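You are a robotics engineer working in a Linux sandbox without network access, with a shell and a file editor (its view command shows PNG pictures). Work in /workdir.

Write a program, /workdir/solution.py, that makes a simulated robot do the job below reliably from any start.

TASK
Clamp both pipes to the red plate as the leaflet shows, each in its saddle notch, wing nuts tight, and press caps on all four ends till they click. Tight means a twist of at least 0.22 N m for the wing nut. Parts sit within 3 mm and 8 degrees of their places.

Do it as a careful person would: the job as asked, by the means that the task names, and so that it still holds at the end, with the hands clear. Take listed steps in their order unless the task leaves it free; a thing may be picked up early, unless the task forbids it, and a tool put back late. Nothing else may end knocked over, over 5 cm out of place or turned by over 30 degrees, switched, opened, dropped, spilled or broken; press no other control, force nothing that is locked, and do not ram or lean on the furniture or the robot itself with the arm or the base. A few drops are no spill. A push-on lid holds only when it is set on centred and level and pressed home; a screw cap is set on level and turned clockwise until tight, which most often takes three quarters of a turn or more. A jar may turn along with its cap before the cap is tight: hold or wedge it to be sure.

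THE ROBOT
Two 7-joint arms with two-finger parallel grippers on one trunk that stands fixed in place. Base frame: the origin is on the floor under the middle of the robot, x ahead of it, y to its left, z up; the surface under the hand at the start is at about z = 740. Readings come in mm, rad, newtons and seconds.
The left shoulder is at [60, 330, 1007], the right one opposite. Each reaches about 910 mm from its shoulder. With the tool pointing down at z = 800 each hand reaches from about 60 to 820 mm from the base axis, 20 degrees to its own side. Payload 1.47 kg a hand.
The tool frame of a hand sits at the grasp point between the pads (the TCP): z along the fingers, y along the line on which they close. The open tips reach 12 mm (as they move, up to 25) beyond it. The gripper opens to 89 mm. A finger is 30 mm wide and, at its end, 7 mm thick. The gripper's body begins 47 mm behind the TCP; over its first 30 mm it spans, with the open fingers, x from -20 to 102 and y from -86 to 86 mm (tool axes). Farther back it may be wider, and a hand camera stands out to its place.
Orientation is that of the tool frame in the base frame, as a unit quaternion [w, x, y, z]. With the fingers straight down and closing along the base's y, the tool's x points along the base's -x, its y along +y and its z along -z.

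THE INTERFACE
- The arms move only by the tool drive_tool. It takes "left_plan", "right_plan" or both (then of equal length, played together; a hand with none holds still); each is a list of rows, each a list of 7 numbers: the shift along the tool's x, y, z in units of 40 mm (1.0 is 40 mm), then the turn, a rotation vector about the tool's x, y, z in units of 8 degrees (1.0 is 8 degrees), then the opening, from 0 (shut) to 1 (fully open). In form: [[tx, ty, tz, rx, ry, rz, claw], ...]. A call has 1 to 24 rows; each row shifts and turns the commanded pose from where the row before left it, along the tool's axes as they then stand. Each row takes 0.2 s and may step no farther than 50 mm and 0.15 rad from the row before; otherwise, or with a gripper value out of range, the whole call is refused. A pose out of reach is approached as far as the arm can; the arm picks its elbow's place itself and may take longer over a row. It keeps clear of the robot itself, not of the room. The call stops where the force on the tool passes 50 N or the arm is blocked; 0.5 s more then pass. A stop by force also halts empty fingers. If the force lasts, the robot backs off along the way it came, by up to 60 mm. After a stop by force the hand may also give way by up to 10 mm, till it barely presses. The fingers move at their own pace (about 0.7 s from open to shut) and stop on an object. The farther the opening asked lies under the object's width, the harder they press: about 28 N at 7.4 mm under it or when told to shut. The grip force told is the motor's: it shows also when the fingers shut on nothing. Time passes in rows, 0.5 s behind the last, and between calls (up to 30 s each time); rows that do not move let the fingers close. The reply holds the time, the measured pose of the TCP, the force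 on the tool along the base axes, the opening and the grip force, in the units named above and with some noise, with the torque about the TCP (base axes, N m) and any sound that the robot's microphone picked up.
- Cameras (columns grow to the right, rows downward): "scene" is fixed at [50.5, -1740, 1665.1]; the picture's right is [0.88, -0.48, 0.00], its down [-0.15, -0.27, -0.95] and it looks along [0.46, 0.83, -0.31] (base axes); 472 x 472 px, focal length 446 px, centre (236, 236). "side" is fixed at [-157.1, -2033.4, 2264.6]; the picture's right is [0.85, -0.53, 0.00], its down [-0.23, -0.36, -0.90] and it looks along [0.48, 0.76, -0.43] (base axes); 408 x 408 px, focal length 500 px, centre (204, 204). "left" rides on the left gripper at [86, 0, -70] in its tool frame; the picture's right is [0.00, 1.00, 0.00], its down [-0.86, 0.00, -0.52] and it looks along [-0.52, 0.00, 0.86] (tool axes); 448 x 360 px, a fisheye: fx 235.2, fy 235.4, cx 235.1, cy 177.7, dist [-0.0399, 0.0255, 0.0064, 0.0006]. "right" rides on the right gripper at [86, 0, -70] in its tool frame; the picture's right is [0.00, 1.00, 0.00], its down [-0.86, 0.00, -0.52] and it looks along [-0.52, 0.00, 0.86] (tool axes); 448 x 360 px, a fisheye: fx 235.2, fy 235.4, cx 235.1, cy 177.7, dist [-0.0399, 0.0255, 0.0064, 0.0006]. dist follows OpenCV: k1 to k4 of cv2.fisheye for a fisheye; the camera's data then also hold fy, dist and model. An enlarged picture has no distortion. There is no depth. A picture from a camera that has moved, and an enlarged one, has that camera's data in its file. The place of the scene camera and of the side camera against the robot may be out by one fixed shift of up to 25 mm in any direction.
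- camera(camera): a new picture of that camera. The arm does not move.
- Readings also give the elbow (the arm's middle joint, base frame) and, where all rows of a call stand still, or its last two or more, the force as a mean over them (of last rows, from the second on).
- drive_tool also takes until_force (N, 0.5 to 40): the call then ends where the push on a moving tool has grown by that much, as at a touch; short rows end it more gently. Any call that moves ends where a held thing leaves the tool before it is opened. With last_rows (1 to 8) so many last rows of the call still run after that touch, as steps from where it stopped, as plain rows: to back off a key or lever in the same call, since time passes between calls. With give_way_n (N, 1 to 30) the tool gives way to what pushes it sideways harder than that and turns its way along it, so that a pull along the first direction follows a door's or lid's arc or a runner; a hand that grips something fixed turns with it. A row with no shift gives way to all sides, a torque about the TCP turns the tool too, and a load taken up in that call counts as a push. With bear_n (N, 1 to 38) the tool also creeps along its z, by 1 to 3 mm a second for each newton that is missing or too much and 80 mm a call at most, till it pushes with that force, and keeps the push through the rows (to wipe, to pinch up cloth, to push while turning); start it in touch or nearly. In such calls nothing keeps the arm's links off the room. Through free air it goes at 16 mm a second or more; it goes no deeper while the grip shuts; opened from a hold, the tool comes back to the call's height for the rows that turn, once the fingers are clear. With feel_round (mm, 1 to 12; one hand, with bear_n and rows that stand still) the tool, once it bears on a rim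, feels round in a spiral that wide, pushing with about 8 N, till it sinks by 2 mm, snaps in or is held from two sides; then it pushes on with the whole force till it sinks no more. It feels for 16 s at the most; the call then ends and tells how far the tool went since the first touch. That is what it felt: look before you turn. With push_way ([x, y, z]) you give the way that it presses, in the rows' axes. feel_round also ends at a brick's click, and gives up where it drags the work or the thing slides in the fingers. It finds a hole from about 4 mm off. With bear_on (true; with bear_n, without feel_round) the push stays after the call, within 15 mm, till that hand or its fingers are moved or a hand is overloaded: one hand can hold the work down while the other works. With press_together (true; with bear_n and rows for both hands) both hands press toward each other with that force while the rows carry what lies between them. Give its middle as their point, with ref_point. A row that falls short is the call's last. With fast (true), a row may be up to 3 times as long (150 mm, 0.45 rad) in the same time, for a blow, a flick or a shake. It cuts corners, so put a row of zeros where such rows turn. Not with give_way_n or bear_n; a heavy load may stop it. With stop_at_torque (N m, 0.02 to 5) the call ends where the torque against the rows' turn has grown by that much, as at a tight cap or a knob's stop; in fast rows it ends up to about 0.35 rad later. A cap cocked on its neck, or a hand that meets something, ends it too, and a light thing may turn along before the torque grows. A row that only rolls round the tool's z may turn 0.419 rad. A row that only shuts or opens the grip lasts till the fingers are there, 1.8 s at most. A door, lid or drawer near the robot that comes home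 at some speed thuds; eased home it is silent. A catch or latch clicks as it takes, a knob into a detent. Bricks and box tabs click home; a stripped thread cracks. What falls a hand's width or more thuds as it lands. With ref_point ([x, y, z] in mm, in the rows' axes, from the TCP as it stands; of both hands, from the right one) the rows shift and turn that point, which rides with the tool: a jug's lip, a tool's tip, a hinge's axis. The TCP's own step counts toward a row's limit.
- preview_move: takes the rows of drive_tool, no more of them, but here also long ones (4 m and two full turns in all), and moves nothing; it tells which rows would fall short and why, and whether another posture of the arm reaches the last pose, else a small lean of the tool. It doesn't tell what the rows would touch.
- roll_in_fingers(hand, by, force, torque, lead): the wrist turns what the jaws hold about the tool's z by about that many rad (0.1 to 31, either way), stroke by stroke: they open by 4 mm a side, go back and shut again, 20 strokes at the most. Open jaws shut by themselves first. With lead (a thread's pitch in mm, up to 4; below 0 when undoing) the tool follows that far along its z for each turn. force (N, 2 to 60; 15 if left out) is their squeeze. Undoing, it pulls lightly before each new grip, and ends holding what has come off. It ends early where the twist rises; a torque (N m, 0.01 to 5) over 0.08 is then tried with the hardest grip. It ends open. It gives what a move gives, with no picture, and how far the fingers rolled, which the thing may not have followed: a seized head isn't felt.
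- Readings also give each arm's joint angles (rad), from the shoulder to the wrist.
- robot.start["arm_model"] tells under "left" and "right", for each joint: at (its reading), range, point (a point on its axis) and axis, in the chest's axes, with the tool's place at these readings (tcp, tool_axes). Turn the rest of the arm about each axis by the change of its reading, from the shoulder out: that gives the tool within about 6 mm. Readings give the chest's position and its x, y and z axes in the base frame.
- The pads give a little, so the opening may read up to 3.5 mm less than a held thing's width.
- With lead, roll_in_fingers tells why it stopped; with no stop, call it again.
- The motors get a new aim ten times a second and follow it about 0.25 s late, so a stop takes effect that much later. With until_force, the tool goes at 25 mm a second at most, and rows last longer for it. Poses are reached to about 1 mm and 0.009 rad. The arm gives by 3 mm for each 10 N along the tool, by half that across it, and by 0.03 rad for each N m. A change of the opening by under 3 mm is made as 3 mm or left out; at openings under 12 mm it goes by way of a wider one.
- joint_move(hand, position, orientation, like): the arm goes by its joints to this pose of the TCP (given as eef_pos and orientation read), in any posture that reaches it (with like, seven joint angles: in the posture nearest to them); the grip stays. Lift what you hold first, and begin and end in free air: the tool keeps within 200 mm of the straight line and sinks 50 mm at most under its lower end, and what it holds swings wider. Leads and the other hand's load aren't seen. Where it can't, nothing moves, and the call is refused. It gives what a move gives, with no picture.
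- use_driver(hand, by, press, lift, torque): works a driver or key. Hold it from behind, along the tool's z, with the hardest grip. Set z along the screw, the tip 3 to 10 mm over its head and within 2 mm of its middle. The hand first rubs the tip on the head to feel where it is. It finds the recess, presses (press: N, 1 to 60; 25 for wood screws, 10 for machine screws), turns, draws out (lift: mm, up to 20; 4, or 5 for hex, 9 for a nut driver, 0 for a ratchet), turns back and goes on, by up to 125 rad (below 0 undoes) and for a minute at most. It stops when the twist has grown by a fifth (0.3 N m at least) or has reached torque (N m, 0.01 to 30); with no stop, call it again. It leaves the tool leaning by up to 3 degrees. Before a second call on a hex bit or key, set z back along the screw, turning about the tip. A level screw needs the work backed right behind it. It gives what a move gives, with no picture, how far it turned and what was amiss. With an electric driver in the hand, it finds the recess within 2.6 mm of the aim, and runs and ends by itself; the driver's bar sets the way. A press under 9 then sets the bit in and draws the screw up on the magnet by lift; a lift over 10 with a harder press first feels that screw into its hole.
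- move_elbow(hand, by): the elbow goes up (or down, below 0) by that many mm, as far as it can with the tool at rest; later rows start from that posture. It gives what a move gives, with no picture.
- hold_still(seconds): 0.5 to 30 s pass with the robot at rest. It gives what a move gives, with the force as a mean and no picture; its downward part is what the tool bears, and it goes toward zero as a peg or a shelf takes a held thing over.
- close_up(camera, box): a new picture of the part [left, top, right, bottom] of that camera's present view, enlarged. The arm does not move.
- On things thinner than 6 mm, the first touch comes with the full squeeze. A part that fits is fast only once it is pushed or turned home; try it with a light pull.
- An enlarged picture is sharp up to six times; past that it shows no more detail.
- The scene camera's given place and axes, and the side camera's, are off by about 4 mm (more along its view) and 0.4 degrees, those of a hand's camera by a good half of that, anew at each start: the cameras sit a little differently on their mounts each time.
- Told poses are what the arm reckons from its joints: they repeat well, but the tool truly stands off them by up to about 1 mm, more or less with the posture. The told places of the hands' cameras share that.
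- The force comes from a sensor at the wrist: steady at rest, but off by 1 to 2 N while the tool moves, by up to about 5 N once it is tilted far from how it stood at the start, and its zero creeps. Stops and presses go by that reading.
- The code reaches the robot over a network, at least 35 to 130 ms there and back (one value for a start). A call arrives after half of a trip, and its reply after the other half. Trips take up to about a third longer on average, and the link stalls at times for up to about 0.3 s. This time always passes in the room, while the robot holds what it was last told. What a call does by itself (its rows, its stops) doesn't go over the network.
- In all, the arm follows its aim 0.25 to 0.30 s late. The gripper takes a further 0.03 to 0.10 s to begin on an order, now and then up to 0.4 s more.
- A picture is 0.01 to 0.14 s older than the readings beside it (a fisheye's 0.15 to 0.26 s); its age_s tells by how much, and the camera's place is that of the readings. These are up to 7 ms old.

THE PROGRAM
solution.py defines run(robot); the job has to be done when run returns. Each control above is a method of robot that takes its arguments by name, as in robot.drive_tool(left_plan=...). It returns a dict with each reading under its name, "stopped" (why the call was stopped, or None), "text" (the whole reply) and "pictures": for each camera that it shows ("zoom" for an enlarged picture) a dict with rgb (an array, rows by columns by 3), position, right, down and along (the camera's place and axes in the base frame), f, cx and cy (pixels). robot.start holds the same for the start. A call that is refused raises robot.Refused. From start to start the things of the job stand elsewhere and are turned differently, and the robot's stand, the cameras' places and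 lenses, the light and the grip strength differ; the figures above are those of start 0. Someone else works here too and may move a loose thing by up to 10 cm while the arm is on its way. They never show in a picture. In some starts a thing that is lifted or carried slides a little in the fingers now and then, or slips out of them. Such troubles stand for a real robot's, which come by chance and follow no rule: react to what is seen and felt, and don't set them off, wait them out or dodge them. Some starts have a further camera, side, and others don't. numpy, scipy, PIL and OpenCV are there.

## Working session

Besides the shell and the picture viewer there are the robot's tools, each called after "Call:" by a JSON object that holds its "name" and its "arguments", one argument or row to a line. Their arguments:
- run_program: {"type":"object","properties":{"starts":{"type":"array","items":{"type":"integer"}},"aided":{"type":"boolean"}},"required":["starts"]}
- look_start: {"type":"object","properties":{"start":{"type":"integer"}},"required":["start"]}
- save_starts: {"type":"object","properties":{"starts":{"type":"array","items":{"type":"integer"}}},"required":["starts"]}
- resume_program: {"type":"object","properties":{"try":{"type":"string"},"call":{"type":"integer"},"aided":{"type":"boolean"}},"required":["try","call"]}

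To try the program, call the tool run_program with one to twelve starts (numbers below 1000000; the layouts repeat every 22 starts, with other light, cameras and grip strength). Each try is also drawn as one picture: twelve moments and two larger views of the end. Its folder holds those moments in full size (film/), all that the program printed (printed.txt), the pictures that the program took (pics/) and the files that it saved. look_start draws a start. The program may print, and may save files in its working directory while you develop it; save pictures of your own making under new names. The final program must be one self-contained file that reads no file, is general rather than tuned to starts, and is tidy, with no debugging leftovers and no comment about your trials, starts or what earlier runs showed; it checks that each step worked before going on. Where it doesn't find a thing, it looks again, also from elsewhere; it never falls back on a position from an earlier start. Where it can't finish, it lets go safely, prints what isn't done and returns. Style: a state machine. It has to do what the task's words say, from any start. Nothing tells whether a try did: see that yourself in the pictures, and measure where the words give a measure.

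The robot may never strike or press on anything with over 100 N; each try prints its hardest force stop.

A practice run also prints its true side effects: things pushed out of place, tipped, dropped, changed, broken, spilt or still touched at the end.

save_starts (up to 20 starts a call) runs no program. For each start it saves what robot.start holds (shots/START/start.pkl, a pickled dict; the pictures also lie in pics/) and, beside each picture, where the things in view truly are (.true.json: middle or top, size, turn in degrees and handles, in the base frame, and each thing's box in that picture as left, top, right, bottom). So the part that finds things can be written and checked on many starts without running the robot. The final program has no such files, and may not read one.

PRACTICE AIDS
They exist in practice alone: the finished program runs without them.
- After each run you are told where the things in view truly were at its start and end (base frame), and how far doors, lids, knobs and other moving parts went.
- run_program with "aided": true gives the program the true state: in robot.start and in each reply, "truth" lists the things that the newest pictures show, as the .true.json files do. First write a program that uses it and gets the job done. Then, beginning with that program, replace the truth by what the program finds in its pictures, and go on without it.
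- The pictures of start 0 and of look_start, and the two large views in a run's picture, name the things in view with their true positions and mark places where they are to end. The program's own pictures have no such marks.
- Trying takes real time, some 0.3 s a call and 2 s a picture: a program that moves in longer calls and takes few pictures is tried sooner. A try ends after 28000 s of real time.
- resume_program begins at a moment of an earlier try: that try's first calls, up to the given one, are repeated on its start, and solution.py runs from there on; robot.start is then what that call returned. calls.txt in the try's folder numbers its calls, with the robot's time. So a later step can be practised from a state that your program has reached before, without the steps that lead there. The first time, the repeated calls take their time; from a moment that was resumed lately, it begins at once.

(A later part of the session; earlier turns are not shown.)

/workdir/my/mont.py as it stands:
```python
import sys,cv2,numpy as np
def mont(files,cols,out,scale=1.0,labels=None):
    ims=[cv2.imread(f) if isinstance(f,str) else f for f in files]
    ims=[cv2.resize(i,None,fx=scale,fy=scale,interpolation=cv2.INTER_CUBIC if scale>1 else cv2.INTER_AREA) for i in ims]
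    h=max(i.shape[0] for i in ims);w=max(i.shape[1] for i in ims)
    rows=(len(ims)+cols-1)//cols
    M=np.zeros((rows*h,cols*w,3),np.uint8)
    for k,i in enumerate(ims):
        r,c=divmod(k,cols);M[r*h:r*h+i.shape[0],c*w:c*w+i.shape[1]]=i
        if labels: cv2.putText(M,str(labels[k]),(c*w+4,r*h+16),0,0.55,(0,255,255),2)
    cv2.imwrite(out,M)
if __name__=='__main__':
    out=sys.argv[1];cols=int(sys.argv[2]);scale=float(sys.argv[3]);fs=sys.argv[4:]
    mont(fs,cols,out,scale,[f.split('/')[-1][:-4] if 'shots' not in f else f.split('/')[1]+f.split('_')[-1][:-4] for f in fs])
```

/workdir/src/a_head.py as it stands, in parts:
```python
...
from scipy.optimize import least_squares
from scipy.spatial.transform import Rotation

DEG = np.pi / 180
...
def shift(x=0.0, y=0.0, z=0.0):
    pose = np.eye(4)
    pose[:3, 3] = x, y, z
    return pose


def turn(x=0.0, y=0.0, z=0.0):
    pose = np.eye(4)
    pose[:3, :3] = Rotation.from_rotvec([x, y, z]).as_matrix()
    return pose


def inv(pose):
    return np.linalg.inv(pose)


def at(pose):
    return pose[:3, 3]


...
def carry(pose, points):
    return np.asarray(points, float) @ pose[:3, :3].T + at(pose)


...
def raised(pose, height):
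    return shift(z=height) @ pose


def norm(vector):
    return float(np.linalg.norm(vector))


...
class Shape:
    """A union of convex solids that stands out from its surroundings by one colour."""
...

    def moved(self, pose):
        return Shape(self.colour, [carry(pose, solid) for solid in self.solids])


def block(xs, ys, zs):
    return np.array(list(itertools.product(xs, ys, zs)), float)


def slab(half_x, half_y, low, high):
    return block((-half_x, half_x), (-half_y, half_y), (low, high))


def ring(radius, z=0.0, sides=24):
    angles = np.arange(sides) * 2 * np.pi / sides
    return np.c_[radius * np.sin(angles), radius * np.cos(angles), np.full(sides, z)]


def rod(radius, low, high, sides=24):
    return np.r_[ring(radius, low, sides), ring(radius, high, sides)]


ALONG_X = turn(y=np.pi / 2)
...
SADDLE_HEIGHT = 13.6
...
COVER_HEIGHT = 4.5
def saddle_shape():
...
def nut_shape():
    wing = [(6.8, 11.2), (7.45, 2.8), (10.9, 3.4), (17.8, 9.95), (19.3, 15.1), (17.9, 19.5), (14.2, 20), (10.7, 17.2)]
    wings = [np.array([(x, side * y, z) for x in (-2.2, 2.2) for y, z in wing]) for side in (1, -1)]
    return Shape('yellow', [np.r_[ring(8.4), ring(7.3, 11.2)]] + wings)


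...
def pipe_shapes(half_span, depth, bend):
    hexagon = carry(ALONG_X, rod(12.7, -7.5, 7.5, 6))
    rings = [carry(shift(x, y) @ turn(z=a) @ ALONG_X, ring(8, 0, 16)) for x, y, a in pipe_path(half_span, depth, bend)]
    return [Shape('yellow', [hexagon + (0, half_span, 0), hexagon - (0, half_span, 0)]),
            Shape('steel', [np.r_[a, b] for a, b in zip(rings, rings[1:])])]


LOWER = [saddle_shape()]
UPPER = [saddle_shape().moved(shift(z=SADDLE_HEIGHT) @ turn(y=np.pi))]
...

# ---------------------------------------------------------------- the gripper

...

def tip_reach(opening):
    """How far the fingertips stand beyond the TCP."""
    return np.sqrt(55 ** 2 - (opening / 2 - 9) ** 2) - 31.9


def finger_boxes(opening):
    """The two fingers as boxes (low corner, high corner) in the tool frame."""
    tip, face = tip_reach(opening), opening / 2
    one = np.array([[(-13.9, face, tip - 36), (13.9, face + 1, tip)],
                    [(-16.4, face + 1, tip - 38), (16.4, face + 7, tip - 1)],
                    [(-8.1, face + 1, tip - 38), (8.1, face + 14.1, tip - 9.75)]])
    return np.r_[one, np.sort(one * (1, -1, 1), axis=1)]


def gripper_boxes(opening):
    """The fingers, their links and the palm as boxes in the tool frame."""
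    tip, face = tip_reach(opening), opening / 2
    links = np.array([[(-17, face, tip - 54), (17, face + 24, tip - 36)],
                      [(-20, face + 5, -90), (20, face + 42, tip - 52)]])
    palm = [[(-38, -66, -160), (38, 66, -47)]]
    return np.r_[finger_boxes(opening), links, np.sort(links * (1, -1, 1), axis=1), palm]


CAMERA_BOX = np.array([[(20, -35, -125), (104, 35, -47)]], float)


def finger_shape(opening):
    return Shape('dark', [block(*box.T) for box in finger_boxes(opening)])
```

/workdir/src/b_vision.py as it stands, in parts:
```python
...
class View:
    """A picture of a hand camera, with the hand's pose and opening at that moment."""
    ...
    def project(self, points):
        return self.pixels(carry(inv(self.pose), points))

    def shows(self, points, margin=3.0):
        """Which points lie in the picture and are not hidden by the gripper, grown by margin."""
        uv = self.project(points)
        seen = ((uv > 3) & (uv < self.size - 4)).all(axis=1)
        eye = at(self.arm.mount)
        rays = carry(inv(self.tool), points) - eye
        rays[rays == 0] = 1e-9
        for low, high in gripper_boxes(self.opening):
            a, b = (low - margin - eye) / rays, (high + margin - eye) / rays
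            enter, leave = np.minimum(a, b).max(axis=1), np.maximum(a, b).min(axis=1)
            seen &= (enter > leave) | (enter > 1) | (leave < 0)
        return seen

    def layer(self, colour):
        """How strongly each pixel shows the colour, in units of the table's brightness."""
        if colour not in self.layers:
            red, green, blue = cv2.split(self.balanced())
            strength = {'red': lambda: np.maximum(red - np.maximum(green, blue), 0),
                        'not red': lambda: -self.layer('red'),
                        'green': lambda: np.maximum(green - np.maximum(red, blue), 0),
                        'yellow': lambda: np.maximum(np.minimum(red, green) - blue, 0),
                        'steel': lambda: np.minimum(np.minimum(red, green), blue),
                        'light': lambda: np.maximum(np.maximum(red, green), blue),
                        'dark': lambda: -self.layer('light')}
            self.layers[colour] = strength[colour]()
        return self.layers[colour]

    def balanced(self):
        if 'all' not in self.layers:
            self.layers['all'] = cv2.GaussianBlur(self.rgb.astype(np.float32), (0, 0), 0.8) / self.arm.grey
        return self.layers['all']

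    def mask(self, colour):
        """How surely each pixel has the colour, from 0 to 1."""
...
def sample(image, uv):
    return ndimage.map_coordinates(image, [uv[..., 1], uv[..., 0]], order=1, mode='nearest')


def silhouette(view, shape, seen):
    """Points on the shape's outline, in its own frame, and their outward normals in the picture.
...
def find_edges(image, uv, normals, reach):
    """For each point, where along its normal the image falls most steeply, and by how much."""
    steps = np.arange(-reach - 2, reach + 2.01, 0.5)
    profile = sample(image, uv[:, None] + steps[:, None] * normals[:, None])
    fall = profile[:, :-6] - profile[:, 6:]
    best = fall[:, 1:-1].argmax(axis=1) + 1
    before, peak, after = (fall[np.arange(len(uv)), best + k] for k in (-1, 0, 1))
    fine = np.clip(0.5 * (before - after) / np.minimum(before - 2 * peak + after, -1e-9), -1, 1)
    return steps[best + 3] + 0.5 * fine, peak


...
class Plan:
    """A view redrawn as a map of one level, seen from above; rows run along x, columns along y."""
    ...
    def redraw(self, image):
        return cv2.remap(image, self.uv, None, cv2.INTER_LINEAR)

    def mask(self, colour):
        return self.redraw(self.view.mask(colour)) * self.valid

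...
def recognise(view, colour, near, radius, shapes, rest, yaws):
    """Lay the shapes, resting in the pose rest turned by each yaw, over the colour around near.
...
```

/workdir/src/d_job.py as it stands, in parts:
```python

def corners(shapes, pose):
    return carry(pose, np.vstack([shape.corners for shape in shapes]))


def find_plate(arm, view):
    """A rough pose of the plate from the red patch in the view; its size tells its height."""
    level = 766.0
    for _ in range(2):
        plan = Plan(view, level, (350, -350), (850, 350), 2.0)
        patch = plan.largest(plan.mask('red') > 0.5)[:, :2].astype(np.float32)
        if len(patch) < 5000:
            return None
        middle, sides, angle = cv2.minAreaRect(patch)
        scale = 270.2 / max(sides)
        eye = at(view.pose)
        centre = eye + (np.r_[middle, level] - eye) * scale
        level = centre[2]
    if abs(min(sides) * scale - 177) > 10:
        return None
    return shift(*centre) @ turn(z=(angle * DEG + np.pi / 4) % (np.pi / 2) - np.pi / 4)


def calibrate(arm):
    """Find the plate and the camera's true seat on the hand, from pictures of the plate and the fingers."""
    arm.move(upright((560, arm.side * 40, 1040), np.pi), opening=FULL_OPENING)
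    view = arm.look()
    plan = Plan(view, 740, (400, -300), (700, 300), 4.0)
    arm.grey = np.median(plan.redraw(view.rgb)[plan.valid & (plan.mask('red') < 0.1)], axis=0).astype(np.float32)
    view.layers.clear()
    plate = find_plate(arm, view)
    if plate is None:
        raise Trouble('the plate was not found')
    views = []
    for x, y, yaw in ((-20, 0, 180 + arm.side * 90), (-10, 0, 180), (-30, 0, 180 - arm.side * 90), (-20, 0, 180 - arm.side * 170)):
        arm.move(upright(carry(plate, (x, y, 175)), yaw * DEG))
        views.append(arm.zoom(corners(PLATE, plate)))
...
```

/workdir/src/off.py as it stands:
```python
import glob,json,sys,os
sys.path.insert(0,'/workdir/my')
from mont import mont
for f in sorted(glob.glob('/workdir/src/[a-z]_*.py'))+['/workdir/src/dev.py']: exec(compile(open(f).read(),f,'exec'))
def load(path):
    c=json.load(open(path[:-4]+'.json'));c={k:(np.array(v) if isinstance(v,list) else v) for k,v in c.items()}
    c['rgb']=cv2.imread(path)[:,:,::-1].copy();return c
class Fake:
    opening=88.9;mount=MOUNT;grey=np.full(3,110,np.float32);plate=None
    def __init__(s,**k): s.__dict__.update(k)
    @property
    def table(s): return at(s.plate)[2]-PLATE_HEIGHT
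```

View /workdir/my/a.png

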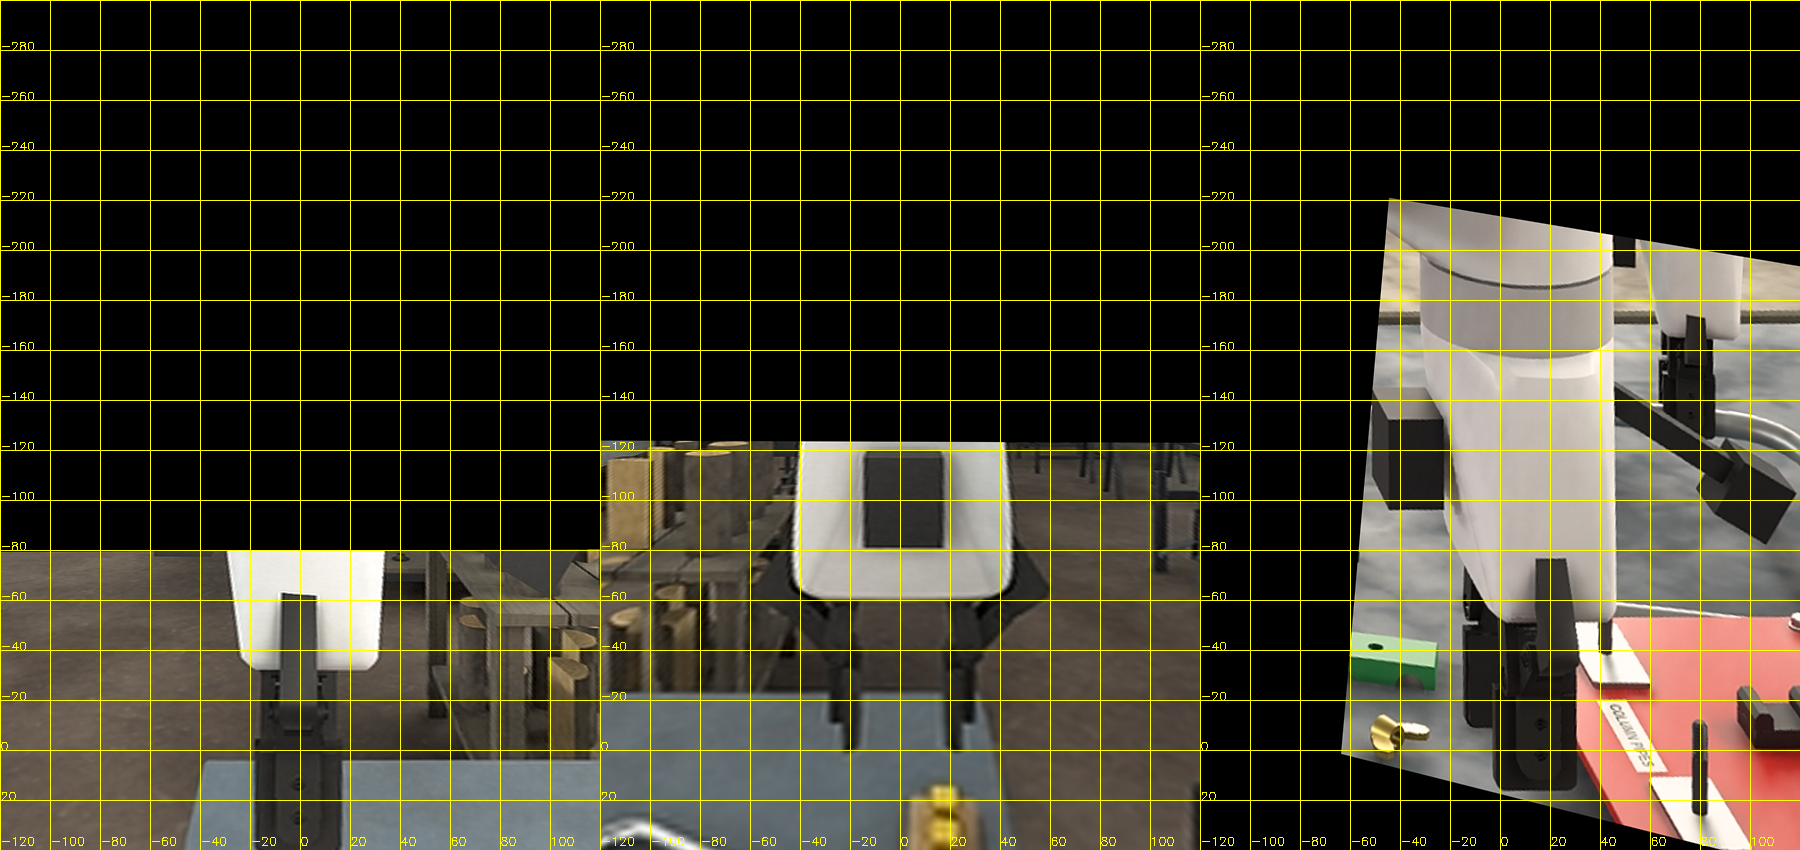

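```bash
cd /workdir/src; python3 - <<'E'
s=open('a_head.py').read()
a=s.index('def tip_reach');
s=s[:a]+'''def tip_reach(opening):
    """How far the fingertips reach beyond the TCP."""
    return np.sqrt(55 ** 2 - (opening / 2 - 9) ** 2) - 30


def both_sides(boxes):
    boxes = np.array(boxes, float)
    return np.r_[boxes, np.sort(boxes * (1, -1, 1), axis=1)]


def finger_boxes(opening):
    """The two fingers as they look: boxes (low corner, high corner) in the tool frame."""
    tip, face = tip_reach(opening) - 1.9, opening / 2
    return both_sides([[(-13.9, face, tip - 36), (13.9, face + 1, tip)],
                       [(-16.4, face + 1, tip - 38), (16.4, face + 7, tip - 1)],
                       [(-8.1, face + 1, tip - 38), (8.1, face + 14.1, tip - 9.75)]])


def finger_shape(opening):
    return Shape('dark', [block(*box.T) for box in finger_boxes(opening)])


def sight_boxes(opening):
    """What of the gripper stands in the camera's view: fingers, links and palm."""
    tip, face = tip_reach(opening), opening / 2
    links = both_sides([[(-17, face, tip - 56), (17, face + 24, tip - 38)],
                        [(-12, face + 5, -90), (12, face + 42, tip - 54)]])
    return np.r_[finger_boxes(opening), links, [[(-26, -56, -80), (32, 56, -46)]]]


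def hand_boxes(opening):
    """All of the hand that may touch things: also the fingertips, body, camera, plug and wrist."""
    tip, face = tip_reach(opening), opening / 2
    return np.r_[sight_boxes(opening), both_sides([[(-15, face, tip - 10), (15, face + 7, tip)]]),
                 [[(-38, -50, -190), (38, 50, -80)], [(30, -22, -135), (112, 22, -47)],
                  [(-60, -17, -122), (-30, 17, -79)], [(-55, -55, -300), (55, 55, -185)]]]


def clearance(tool, opening, obstacles):
    """The least distance between the hand and the obstacle points; below 0 where they overlap."""
    points = carry(inv(tool), obstacles)
    least = 40.0
    for low, high in hand_boxes(opening):
        outside = np.maximum(low - points, points - high)
        outside = outside[outside.max(axis=1) < least]
        if len(outside):
            depth = outside.max(axis=1)
            least = min(least, np.where(depth > 0, np.linalg.norm(np.maximum(outside, 0), axis=1), depth).min())
    return least
'''
s=s.replace('''    def moved(self, pose):
        return Shape(self.colour, [carry(pose, solid) for solid in self.solids])
''','''    def moved(self, pose):
        return Shape(self.colour, [carry(pose, solid) for solid in self.solids])


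def corners(shapes, pose=np.eye(4)):
    return carry(pose, np.vstack([shape.corners for shape in shapes]))


def wireframe(solids):
    """Points a few mm apart on the edges and faces of convex solids."""
    lines = []
    for solid in solids:
        edges = {tuple(sorted(pair)) for face in ConvexHull(solid).simplices for pair in itertools.combinations(face, 2)}
        lines += [np.linspace(solid[a], solid[b], int(norm(solid[a] - solid[b]) / 4) + 2) for a, b in edges]
    points = np.vstack(lines)
    return points[np.unique(np.round(points / 1.5), axis=0, return_index=True)[1]]
''')
s=s.replace("from scipy.spatial.transform","from scipy.spatial import ConvexHull\nfrom scipy.spatial.transform")
a=s.index('LOWER = [saddle');b=s.index('# ---------------------------------------------------------------- the gripper')
s=s[:a]+s[b:]
open('a_head.py','w').write(s)
s=open('b_vision.py').read()
s=s.replace('gripper_boxes','sight_boxes')
s=s.replace("""            self.layers['all'] = cv2.GaussianBlur(self.rgb.astype(np.float32), (0, 0), 0.8) / self.arm.grey""","""            self.layers['all'] = cv2.GaussianBlur(self.rgb.astype(np.float32), (0, 0), 0.8) / self.arm.grey""")
s=s.replace("""                        'yellow': lambda: np.maximum(np.minimum(red, green) - blue, 0),
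""","""                        'yellow': lambda: np.maximum(np.minimum(red, green) - blue, 0),
                        'any': lambda: cv2.merge([red, green, blue]),
""")
s=s.replace("""    profile = sample(image, uv[:, None] + steps[:, None] * normals[:, None])
    fall = profile[:, :-6] - profile[:, 6:]
""","""    line = uv[:, None] + steps[:, None] * normals[:, None]
    profiles = np.array([sample(channel, line) for channel in cv2.split(image)])
    falls = profiles[..., :-6] - profiles[..., 6:]
    fall = falls[0] if len(falls) == 1 else np.abs(falls).mean(axis=0)
""").replace('''where along its normal the image falls most steeply, and by how much."""''','''where along its normal the image falls (a colour image: changes) most, and by how much."""''')
open('b_vision.py','w').write(s)
s=open('d_job.py').read()
s=s.replace('''def corners(shapes, pose):
    return carry(pose, np.vstack([shape.corners for shape in shapes]))


''','')
s=s.replace("arm.grey = np.median(plan.redraw(view.rgb)[plan.valid & (plan.mask('red') < 0.1)], axis=0).astype(np.float32)","arm.grey = np.float32(np.median(plan.redraw(view.rgb)[plan.valid & (plan.mask('red') < 0.1)], axis=0) / TABLE_TINT)")
s=s.replace("def find_plate","TABLE_TINT = (0.9, 1.0, 1.06)\n\n\ndef find_plate")
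open('e_job.py','w').write(s)
import os;os.remove('d_job.py')
E
cat > d_kinds.py <<'E'


# ---------------------------------------------------------------- the kinds of parts

def over_plate(plate, point, margin=0.0):
    return bool((np.abs(carry(inv(plate), point)[:2]) < np.array([87.6, 135.1]) + margin).all())


def patches(plan, mask, areas):
    """The middles of the mask's patches whose area lies in the range areas."""
    labels, count = ndimage.label(mask > 0.5)
    sizes = np.bincount(labels.ravel(), minlength=count + 1) * plan.cell ** 2
    return [plan.points[labels == k].mean(axis=0) for k in range(1, count + 1) if areas[0] < sizes[k] < areas[1]]


def along_sight(view, point, level):
    """Where the view's line of sight through the point meets the level."""
    eye = at(view.pose)
    return eye + (point - eye) * (level - eye[2]) / (point[2] - eye[2])


class Kind:
    """What a kind of part looks like, how it comes to rest and where it can be gripped."""

    name = ''
    shapes = []
    colour = ''
    areas = (0, 0)
    rests = [(np.eye(4), np.pi)]    # poses on a level surface, each with the turn after which it looks the same
    least_score = 0.6

    def __init__(self):
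        self.cloud = wireframe([solid for shape in self.shapes for solid in shape.solids])

    def ground(self, view, point):
        """The point of the plate or the table on which a thing seen at the point would lie."""
        plate, table = view.arm.plate, view.arm.table
        level = at(plate)[2] if over_plate(plate, along_sight(view, point, at(plate)[2] + 8)) else table
        return along_sight(view, point, level + 8) - (0, 0, 8)

    def spot(self, plan):
        """Rough poses of such parts in the plan, each with a score."""
        found = []
        for middle in patches(plan, plan.mask(self.colour), self.areas):
            ground = self.ground(plan.view, middle)
            found.append(max((recognise(plan.view, self.colour, ground, 14, self.shapes, raised(rest, ground[2]),
                                        np.arange(0, period, 10 * DEG)) for rest, period in self.rests),
                             key=lambda entry: entry[0]))
        return [(score, pose) for score, pose in found if score > self.least_score]


class Saddle(Kind):
    colour = 'green'
    areas = (1000, 6000)

    def __init__(self, name, notches_up):
        self.name, self.notches_up = name, notches_up
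        self.shapes = [saddle_shape().moved(np.eye(4) if notches_up else shift(z=SADDLE_HEIGHT) @ turn(y=np.pi))]
        super().__init__()

    def stripes(self, view, pose):
        """How unevenly the top is lit along its length: notches show as stripes."""
        along = np.linspace(-28, 28, 57)
        lines = [carry(pose, np.c_[np.full(57, x), along, np.full(57, 12.0)]) for x in (-8, 8)]
        light = np.mean([sample(view.layer('light'), view.project(line)) for line in lines], axis=0)
        return np.std(light - np.polyval(np.polyfit(along, light, 2), along)) / light.mean()

    def spot(self, plan):
        return [(score, pose) for score, pose in super().spot(plan)
                if (self.stripes(plan.view, pose) > 0.03) == self.notches_up]


class Nut(Kind):
    name = 'wing nut'
    shapes = [nut_shape()]
    colour = 'yellow'
    areas = (100, 1000)
    rests = [(shift(z=7.8) @ turn(y=93 * DEG) @ shift(z=-10), 2 * np.pi), (np.eye(4), np.pi)]
    least_score = 0.45


class Cap(Kind):
    name = 'cap'
    shapes = [Shape('yellow', [carry(ALONG_X, rod(10.5, -10, 10))])]
    colour = 'cap'
    areas = (250, 1000)
    rests = [(shift(z=17), np.pi)]


class Cover(Kind):
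    name = 'cover plate'
    shapes = [Shape('any', [slab(15, 34.3, 0, COVER_HEIGHT)])]

    def spot(self, plan):
        """Steel may look like the table, so a cover is found by its dark hole and its straight edges."""
        view = plan.view
        light = np.log(plan.redraw(view.layer('light')) + 0.02)
        hole = cv2.GaussianBlur(light, (0, 0), 7 / plan.cell) - cv2.GaussianBlur(light, (0, 0), 2 / plan.cell)
        peaks = (hole == ndimage.maximum_filter(hole, 9)) & (hole > 0.15) & plan.valid
        coloured = np.maximum.reduce([view.mask(colour) for colour in ('red', 'green', 'yellow')])
        found = []
        for point in plan.points[peaks]:
            wood = sample(view.mask('yellow'), view.project(point + ring(24))).mean() > 0.15
            top = along_sight(view, point, view.arm.table + 18 if wood else self.ground(view, point)[2] + COVER_HEIGHT)
            rim = view.project(top + ring(10))
            shade = sample(view.layer('light'), np.r_[view.project([top]), rim])
            if sample(coloured, rim).mean() < 0.15 and shade[0] < 0.8 * shade[1:].min():
                poses = [shift(*top) @ turn(z=yaw) @ shift(z=-COVER_HEIGHT) for yaw in np.arange(0, 180, 3) * DEG]
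                found.append(max(((self.edged(view, pose), pose) for pose in poses), key=lambda entry: entry[0]))
        return [(score, pose) for score, pose in found if score > self.least_score]

    def edged(self, view, pose):
        """How clearly the picture changes across the edges of a cover in that pose."""
        points = [(x, y, COVER_HEIGHT) for x in (-15, 15) for y in np.linspace(-30, 30, 11)]
        points += [(x, y, COVER_HEIGHT) for y in (-34.3, 34.3) for x in np.linspace(-11, 11, 4)]
        outward = np.array(points) * (np.abs(points) >= (15, 34, np.inf)) / (15, 34.3, 1)
        shades = np.array([[sample(channel, view.project(carry(pose, points + outward * offset)))
                            for channel in cv2.split(view.balanced())] for offset in (-3, -1, 1, 3)])
        return float(np.minimum(np.abs(shades[1:] - shades[0]).mean(axis=1).max(axis=0) / 0.25, 1).mean())


class Pipe(Kind):
    def __init__(self, name, half_span, depth, bend):
        self.name, self.half_span, self.depth = name, half_span, depth
        self.shapes = pipe_shapes(half_span, depth, bend)
        super().__init__()

    def spot(self, plan):
        """A pipe is a pair of brass hexagons, the right way apart, with a shiny leg behind each."""
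        view = plan.view
        brass = [along_sight(view, point, view.arm.table + 13) for point in patches(plan, plan.mask('yellow'), (100, 900))]
        found = []
        for a, b in itertools.permutations(brass, 2):
            if abs(norm(b - a) - 2 * self.half_span) < 7:
                pose = (shift(*(a + b)[:2] / 2, view.arm.table + 11) @ turn(z=np.arctan2(*(b - a)[1::-1]) - np.pi / 2)
                        @ turn(y=3 / self.depth))
                found.append((min(self.shiny(view, pose, side) for side in (-1, 1)), pose))
        return [(score, pose) for score, pose in found if score > self.least_score]

    def shiny(self, view, pose, side):
        """The share of a leg that shows brighter than what lies beside it."""
        across = np.arange(-16, 17, 2.0)
        points = carry(pose, [(x, side * self.half_span + y, 0) for x in np.linspace(15, 100, 10) for y in across])
        shade = sample(view.layer('steel'), view.project(points)).reshape(10, -1)
        seen = view.shows(points).reshape(10, -1).all(axis=1)
        shines = shade[:, 3:-3].max(axis=1) > 1.25 * np.maximum(shade[:, 0], shade[:, -1])
        return shines[seen].sum() / max(seen.sum(), 4)


LOWER, UPPER = Saddle('lower saddle', True), Saddle('upper saddle', False)
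INNER, OUTER = Pipe('inner pipe', 65, 140, 30), Pipe('outer pipe', 105, 180.6, 48)
COVER, NUT, CAP = Cover(), Nut(), Cap()
KINDS = (LOWER, UPPER, INNER, OUTER, COVER, NUT, CAP)
E
cat >> off.py <<'E'
COL={'lower saddle':(255,0,0),'upper saddle':(255,255,0),'inner pipe':(255,0,255),'outer pipe':(255,0,255),'cover plate':(0,0,255),'wing nut':(0,255,0),'cap':(255,255,255)}
def spots(v,s=1.0,kinds=None,log=None):
    plan=Plan(v,v.arm.table+10,(230,-720),(860,720),1.5)
    im=cv2.resize(v.rgb[:,:,::-1],None,fx=s,fy=s,interpolation=cv2.INTER_CUBIC)
    for k in kinds or KINDS:
        for sc,T in k.spot(plan):
            for sh in k.shapes:
                p,n=silhouette(v,sh,inv(v.pose)@T)
                for q in v.project(carry(T,p)): cv2.circle(im,tuple(np.round(q*s).astype(int)),1,COL[k.name],-1)
            q=v.project([at(T)])[0]*s
            cv2.putText(im,f'{sc*100:.0f}'+(f'/{k.stripes(v,T)*1000:.0f}' if hasattr(k,'stripes') else ''),(int(q[0])-8,int(q[1])+25),0,.35,COL[k.name],1)
    return im
E
cat > t.py <<'E'
exec(open('off.py').read())
ims=[]
for s in (1,19):
    d=pickle.load(open(f'/workdir/runs/010_start{s}/cal.pkl','rb'))
    for h in d:
        a=Fake(mount=d[h]['mount'],plate=d[h]['plate'],grey=np.float32(d[h]['grey']/TABLE_TINT))
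        for p in d[h]['views']:
            t=time.time();ims.append(spots(View(p,a))[:270]);print(round(time.time()-t,2),end=' ')
mont(ims,4,'/workdir/my/a.png')
E
python3 t.py
```

```text
1.03 1.04 1.59 1.67 0.9 0.92 1.53 1.57 1.02 1.51 1.9 1.75 0.93 0.97 1.3 1.44 
```

View /workdir/my/a.png

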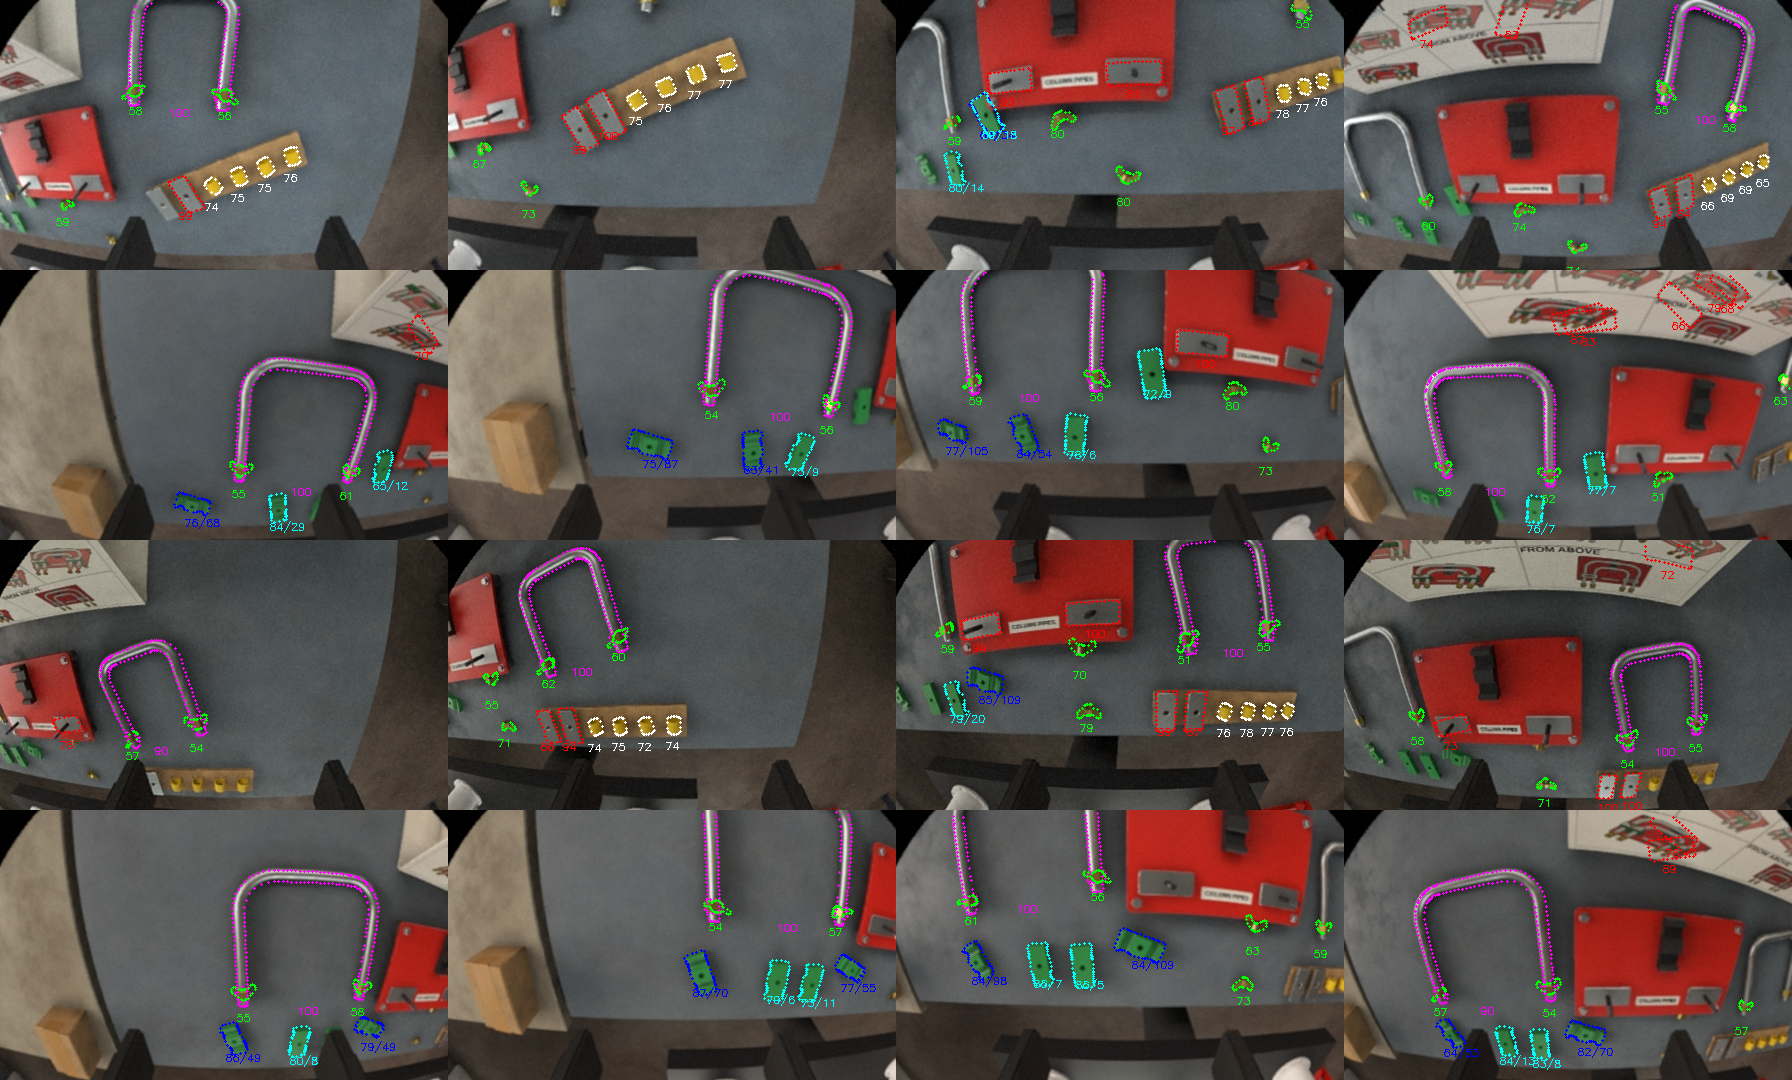

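```bash
cd /workdir; ls; ls src my runs | head -120; wc -l src/*.py
```

```text
my
pics
runs
shots
solution.py
src
start0
my:
a.png
b.png
c.png
cal0.npy
cal1.py
cal2.py
cal3.npy
cal3.py
cal4.npy
cal4.py
col.py
e1.py
e2.py
e3.py
e4.py
e5.py
fit.py
g1.py
g2.py
g3.py
g4.py
g5.py
geo.py
lay.py
lib.py
mk.sh
mont.py
t.py

runs:
001_start0
003_start0
004_start0
005_start0
006_start0
007_start0
008_start0
008_start1
008_start5
009_start0
009_start1
009_start17
009_start19
010_start0
010_start1
010_start17
010_start19
011_start0
012_start0

src:
a_head.py
b_vision.py
c_arm.py
d_kinds.py
dev.py
e_job.py
off.py
t.py
x1.py
x2.py
x3.py
  237 src/a_head.py
  241 src/b_vision.py
  137 src/c_arm.py
  153 src/d_kinds.py
   61 src/dev.py
   58 src/e_job.py
   24 src/off.py
    9 src/t.py
   17 src/x1.py
   55 src/x2.py
   38 src/x3.py
 1030 total
```

```bash
cd /workdir; cat src/a_head.py
```

```text
"""Clamp two U-pipes to the red plate and cap their ends.

Lengths are in mm, angles in rad, and poses are 4 x 4 matrices in the base frame.
Parts are spotted by colour in the pictures of the hand cameras and measured by
fitting their outlines. A state machine takes the leaflet's steps in order and
checks each one before it goes on.
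"""
import itertools

import cv2
import numpy as np
from scipy import ndimage
from scipy.optimize import least_squares
from scipy.spatial import ConvexHull
from scipy.spatial.transform import Rotation

DEG = np.pi / 180


class Trouble(Exception):
    """A step did not go as planned; the message says what was noticed."""


# ---------------------------------------------------------------- poses

def shift(x=0.0, y=0.0, z=0.0):
    pose = np.eye(4)
    pose[:3, 3] = x, y, z
    return pose


def turn(x=0.0, y=0.0, z=0.0):
    pose = np.eye(4)
    pose[:3, :3] = Rotation.from_rotvec([x, y, z]).as_matrix()
    return pose


def inv(pose):
    return np.linalg.inv(pose)


def at(pose):
    return pose[:3, 3]


def rotvec(pose):
    return Rotation.from_matrix(pose[:3, :3]).as_rotvec()


def carry(pose, points):
    return np.asarray(points, float) @ pose[:3, :3].T + at(pose)


def nudge(pose, by):
    """The pose shifted by by[:3] and turned about its own origin by by[3:], in the outer axes."""
    return shift(*(at(pose) + by[:3])) @ turn(*by[3:]) @ shift(*-at(pose)) @ pose


def raised(pose, height):
    return shift(z=height) @ pose


def norm(vector):
    return float(np.linalg.norm(vector))


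def wrap(angle):
    return (angle + np.pi) % (2 * np.pi) - np.pi


def heading(pose):
    """The turn about the vertical, as told by the pose's y axis."""
    return np.arctan2(-pose[0, 1], pose[1, 1])


def gap(a, b):
    """The distance and the angle between two poses."""
    return norm(at(a) - at(b)), norm(rotvec(inv(a) @ b))


DOWN = turn(y=np.pi)


def upright(position, yaw):
    """A tool pose with the fingers straight down; at yaw 0 the camera is on the robot's side."""
    return shift(*position) @ turn(z=yaw) @ DOWN


# ---------------------------------------------------------------- shapes

class Shape:
    """A union of convex solids that stands out from its surroundings by one colour."""

    def __init__(self, colour, solids):
        self.colour = colour
        self.solids = solids
        self.corners = np.vstack(solids)

    def moved(self, pose):
        return Shape(self.colour, [carry(pose, solid) for solid in self.solids])


def corners(shapes, pose=np.eye(4)):
    return carry(pose, np.vstack([shape.corners for shape in shapes]))


def wireframe(solids):
    """Points a few mm apart on the edges and faces of convex solids."""
    lines = []
    for solid in solids:
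        edges = {tuple(sorted(pair)) for face in ConvexHull(solid).simplices for pair in itertools.combinations(face, 2)}
        lines += [np.linspace(solid[a], solid[b], int(norm(solid[a] - solid[b]) / 4) + 2) for a, b in edges]
    points = np.vstack(lines)
    return points[np.unique(np.round(points / 1.5), axis=0, return_index=True)[1]]


def block(xs, ys, zs):
    return np.array(list(itertools.product(xs, ys, zs)), float)


def slab(half_x, half_y, low, high):
    return block((-half_x, half_x), (-half_y, half_y), (low, high))


def ring(radius, z=0.0, sides=24):
    angles = np.arange(sides) * 2 * np.pi / sides
    return np.c_[radius * np.sin(angles), radius * np.cos(angles), np.full(sides, z)]


def rod(radius, low, high, sides=24):
    return np.r_[ring(radius, low, sides), ring(radius, high, sides)]


ALONG_X = turn(y=np.pi / 2)

# The plate's frame lies in the middle of its top, with x away from the robot.
PLATE_HEIGHT = 26.0
PAD_TOP = 2.85
STUD_TOP = 49.0
STUDS = [shift(-47.1, 85.1), shift(-47.1, -85.1)]
PLATE = [Shape('red', [slab(87.6, 135.1, -6, 0)]),
         Shape('not red', [carry(stud, slab(16.7, 35.5, 0, PAD_TOP)) for stud in STUDS]
               + [slab(8.4, 38.4, 0, 0.1) + (-57.2, 0, 0)])]

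# A saddle's, a cover's and a nut's frame lies in the middle of its underside, with y along it.
SADDLE_HEIGHT = 13.6
NOTCH_HEIGHT = 14.0
COVER_HEIGHT = 4.5


def saddle_shape():
    arc = np.linspace(0.05, np.pi - 0.05, 7)
    top = [(-33.85, SADDLE_HEIGHT)]
    for middle in (-20.1, 20.1):
        top += zip(middle - 8.26 * np.cos(arc), NOTCH_HEIGHT - 8.26 * np.sin(arc))
    top.append((33.85, SADDLE_HEIGHT))
    return Shape('green', [np.array([(x, y, z) for x in (-15.1, 15.1) for y, z in (a, b, (a[0], 0), (b[0], 0))])
                           for a, b in zip(top, top[1:])])


def nut_shape():
    wing = [(6.8, 11.2), (7.45, 2.8), (10.9, 3.4), (17.8, 9.95), (19.3, 15.1), (17.9, 19.5), (14.2, 20), (10.7, 17.2)]
    wings = [np.array([(x, side * y, z) for x in (-2.2, 2.2) for y, z in wing]) for side in (1, -1)]
    return Shape('yellow', [np.r_[ring(8.4), ring(7.3, 11.2)]] + wings)


def pipe_path(half_span, depth, bend):
    """Points (x, y, heading) on a pipe's centre line; its frame lies between the two hexagons."""
    half = [(-20.5, -half_span, 0.0)]
    half += [(depth - bend + bend * np.sin(a), bend - half_span - bend * np.cos(a), a)
             for a in np.linspace(0, np.pi / 2, 7)]
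    return half + [(x, -y, np.pi - a) for x, y, a in half[::-1]]


def pipe_shapes(half_span, depth, bend):
    hexagon = carry(ALONG_X, rod(12.7, -7.5, 7.5, 6))
    rings = [carry(shift(x, y) @ turn(z=a) @ ALONG_X, ring(8, 0, 16)) for x, y, a in pipe_path(half_span, depth, bend)]
    return [Shape('yellow', [hexagon + (0, half_span, 0), hexagon - (0, half_span, 0)]),
            Shape('steel', [np.r_[a, b] for a, b in zip(rings, rings[1:])])]


# ---------------------------------------------------------------- the gripper

FULL_OPENING = 88.9
CAMERA_TILT = np.arcsin(0.5172)
MOUNT = shift(85.8, 0, -69.9) @ turn(y=-CAMERA_TILT) @ turn(z=np.pi / 2)


def tip_reach(opening):
    """How far the fingertips reach beyond the TCP."""
    return np.sqrt(55 ** 2 - (opening / 2 - 9) ** 2) - 30


def both_sides(boxes):
    boxes = np.array(boxes, float)
    return np.r_[boxes, np.sort(boxes * (1, -1, 1), axis=1)]


def finger_boxes(opening):
    """The two fingers as they look: boxes (low corner, high corner) in the tool frame."""
    tip, face = tip_reach(opening) - 1.9, opening / 2
    return both_sides([[(-13.9, face, tip - 36), (13.9, face + 1, tip)],
                       [(-16.4, face + 1, tip - 38), (16.4, face + 7, tip - 1)],
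                       [(-8.1, face + 1, tip - 38), (8.1, face + 14.1, tip - 9.75)]])


def finger_shape(opening):
    return Shape('dark', [block(*box.T) for box in finger_boxes(opening)])


def sight_boxes(opening):
    """What of the gripper stands in the camera's view: fingers, links and palm."""
    tip, face = tip_reach(opening), opening / 2
    links = both_sides([[(-17, face, tip - 56), (17, face + 24, tip - 38)],
                        [(-12, face + 5, -90), (12, face + 42, tip - 54)]])
    return np.r_[finger_boxes(opening), links, [[(-26, -56, -80), (32, 56, -46)]]]


def hand_boxes(opening):
    """All of the hand that may touch things: also the fingertips, body, camera, plug and wrist."""
    tip, face = tip_reach(opening), opening / 2
    return np.r_[sight_boxes(opening), both_sides([[(-15, face, tip - 10), (15, face + 7, tip)]]),
                 [[(-38, -50, -190), (38, 50, -80)], [(30, -22, -135), (112, 22, -47)],
                  [(-60, -17, -122), (-30, 17, -79)], [(-55, -55, -300), (55, 55, -185)]]]


def clearance(tool, opening, obstacles):
    """The least distance between the hand and the obstacle points; below 0 where they overlap."""
    points = carry(inv(tool), obstacles)
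    least = 40.0
    for low, high in hand_boxes(opening):
        outside = np.maximum(low - points, points - high)
        outside = outside[outside.max(axis=1) < least]
        if len(outside):
            depth = outside.max(axis=1)
            least = min(least, np.where(depth > 0, np.linalg.norm(np.maximum(outside, 0), axis=1), depth).min())
    return least
```

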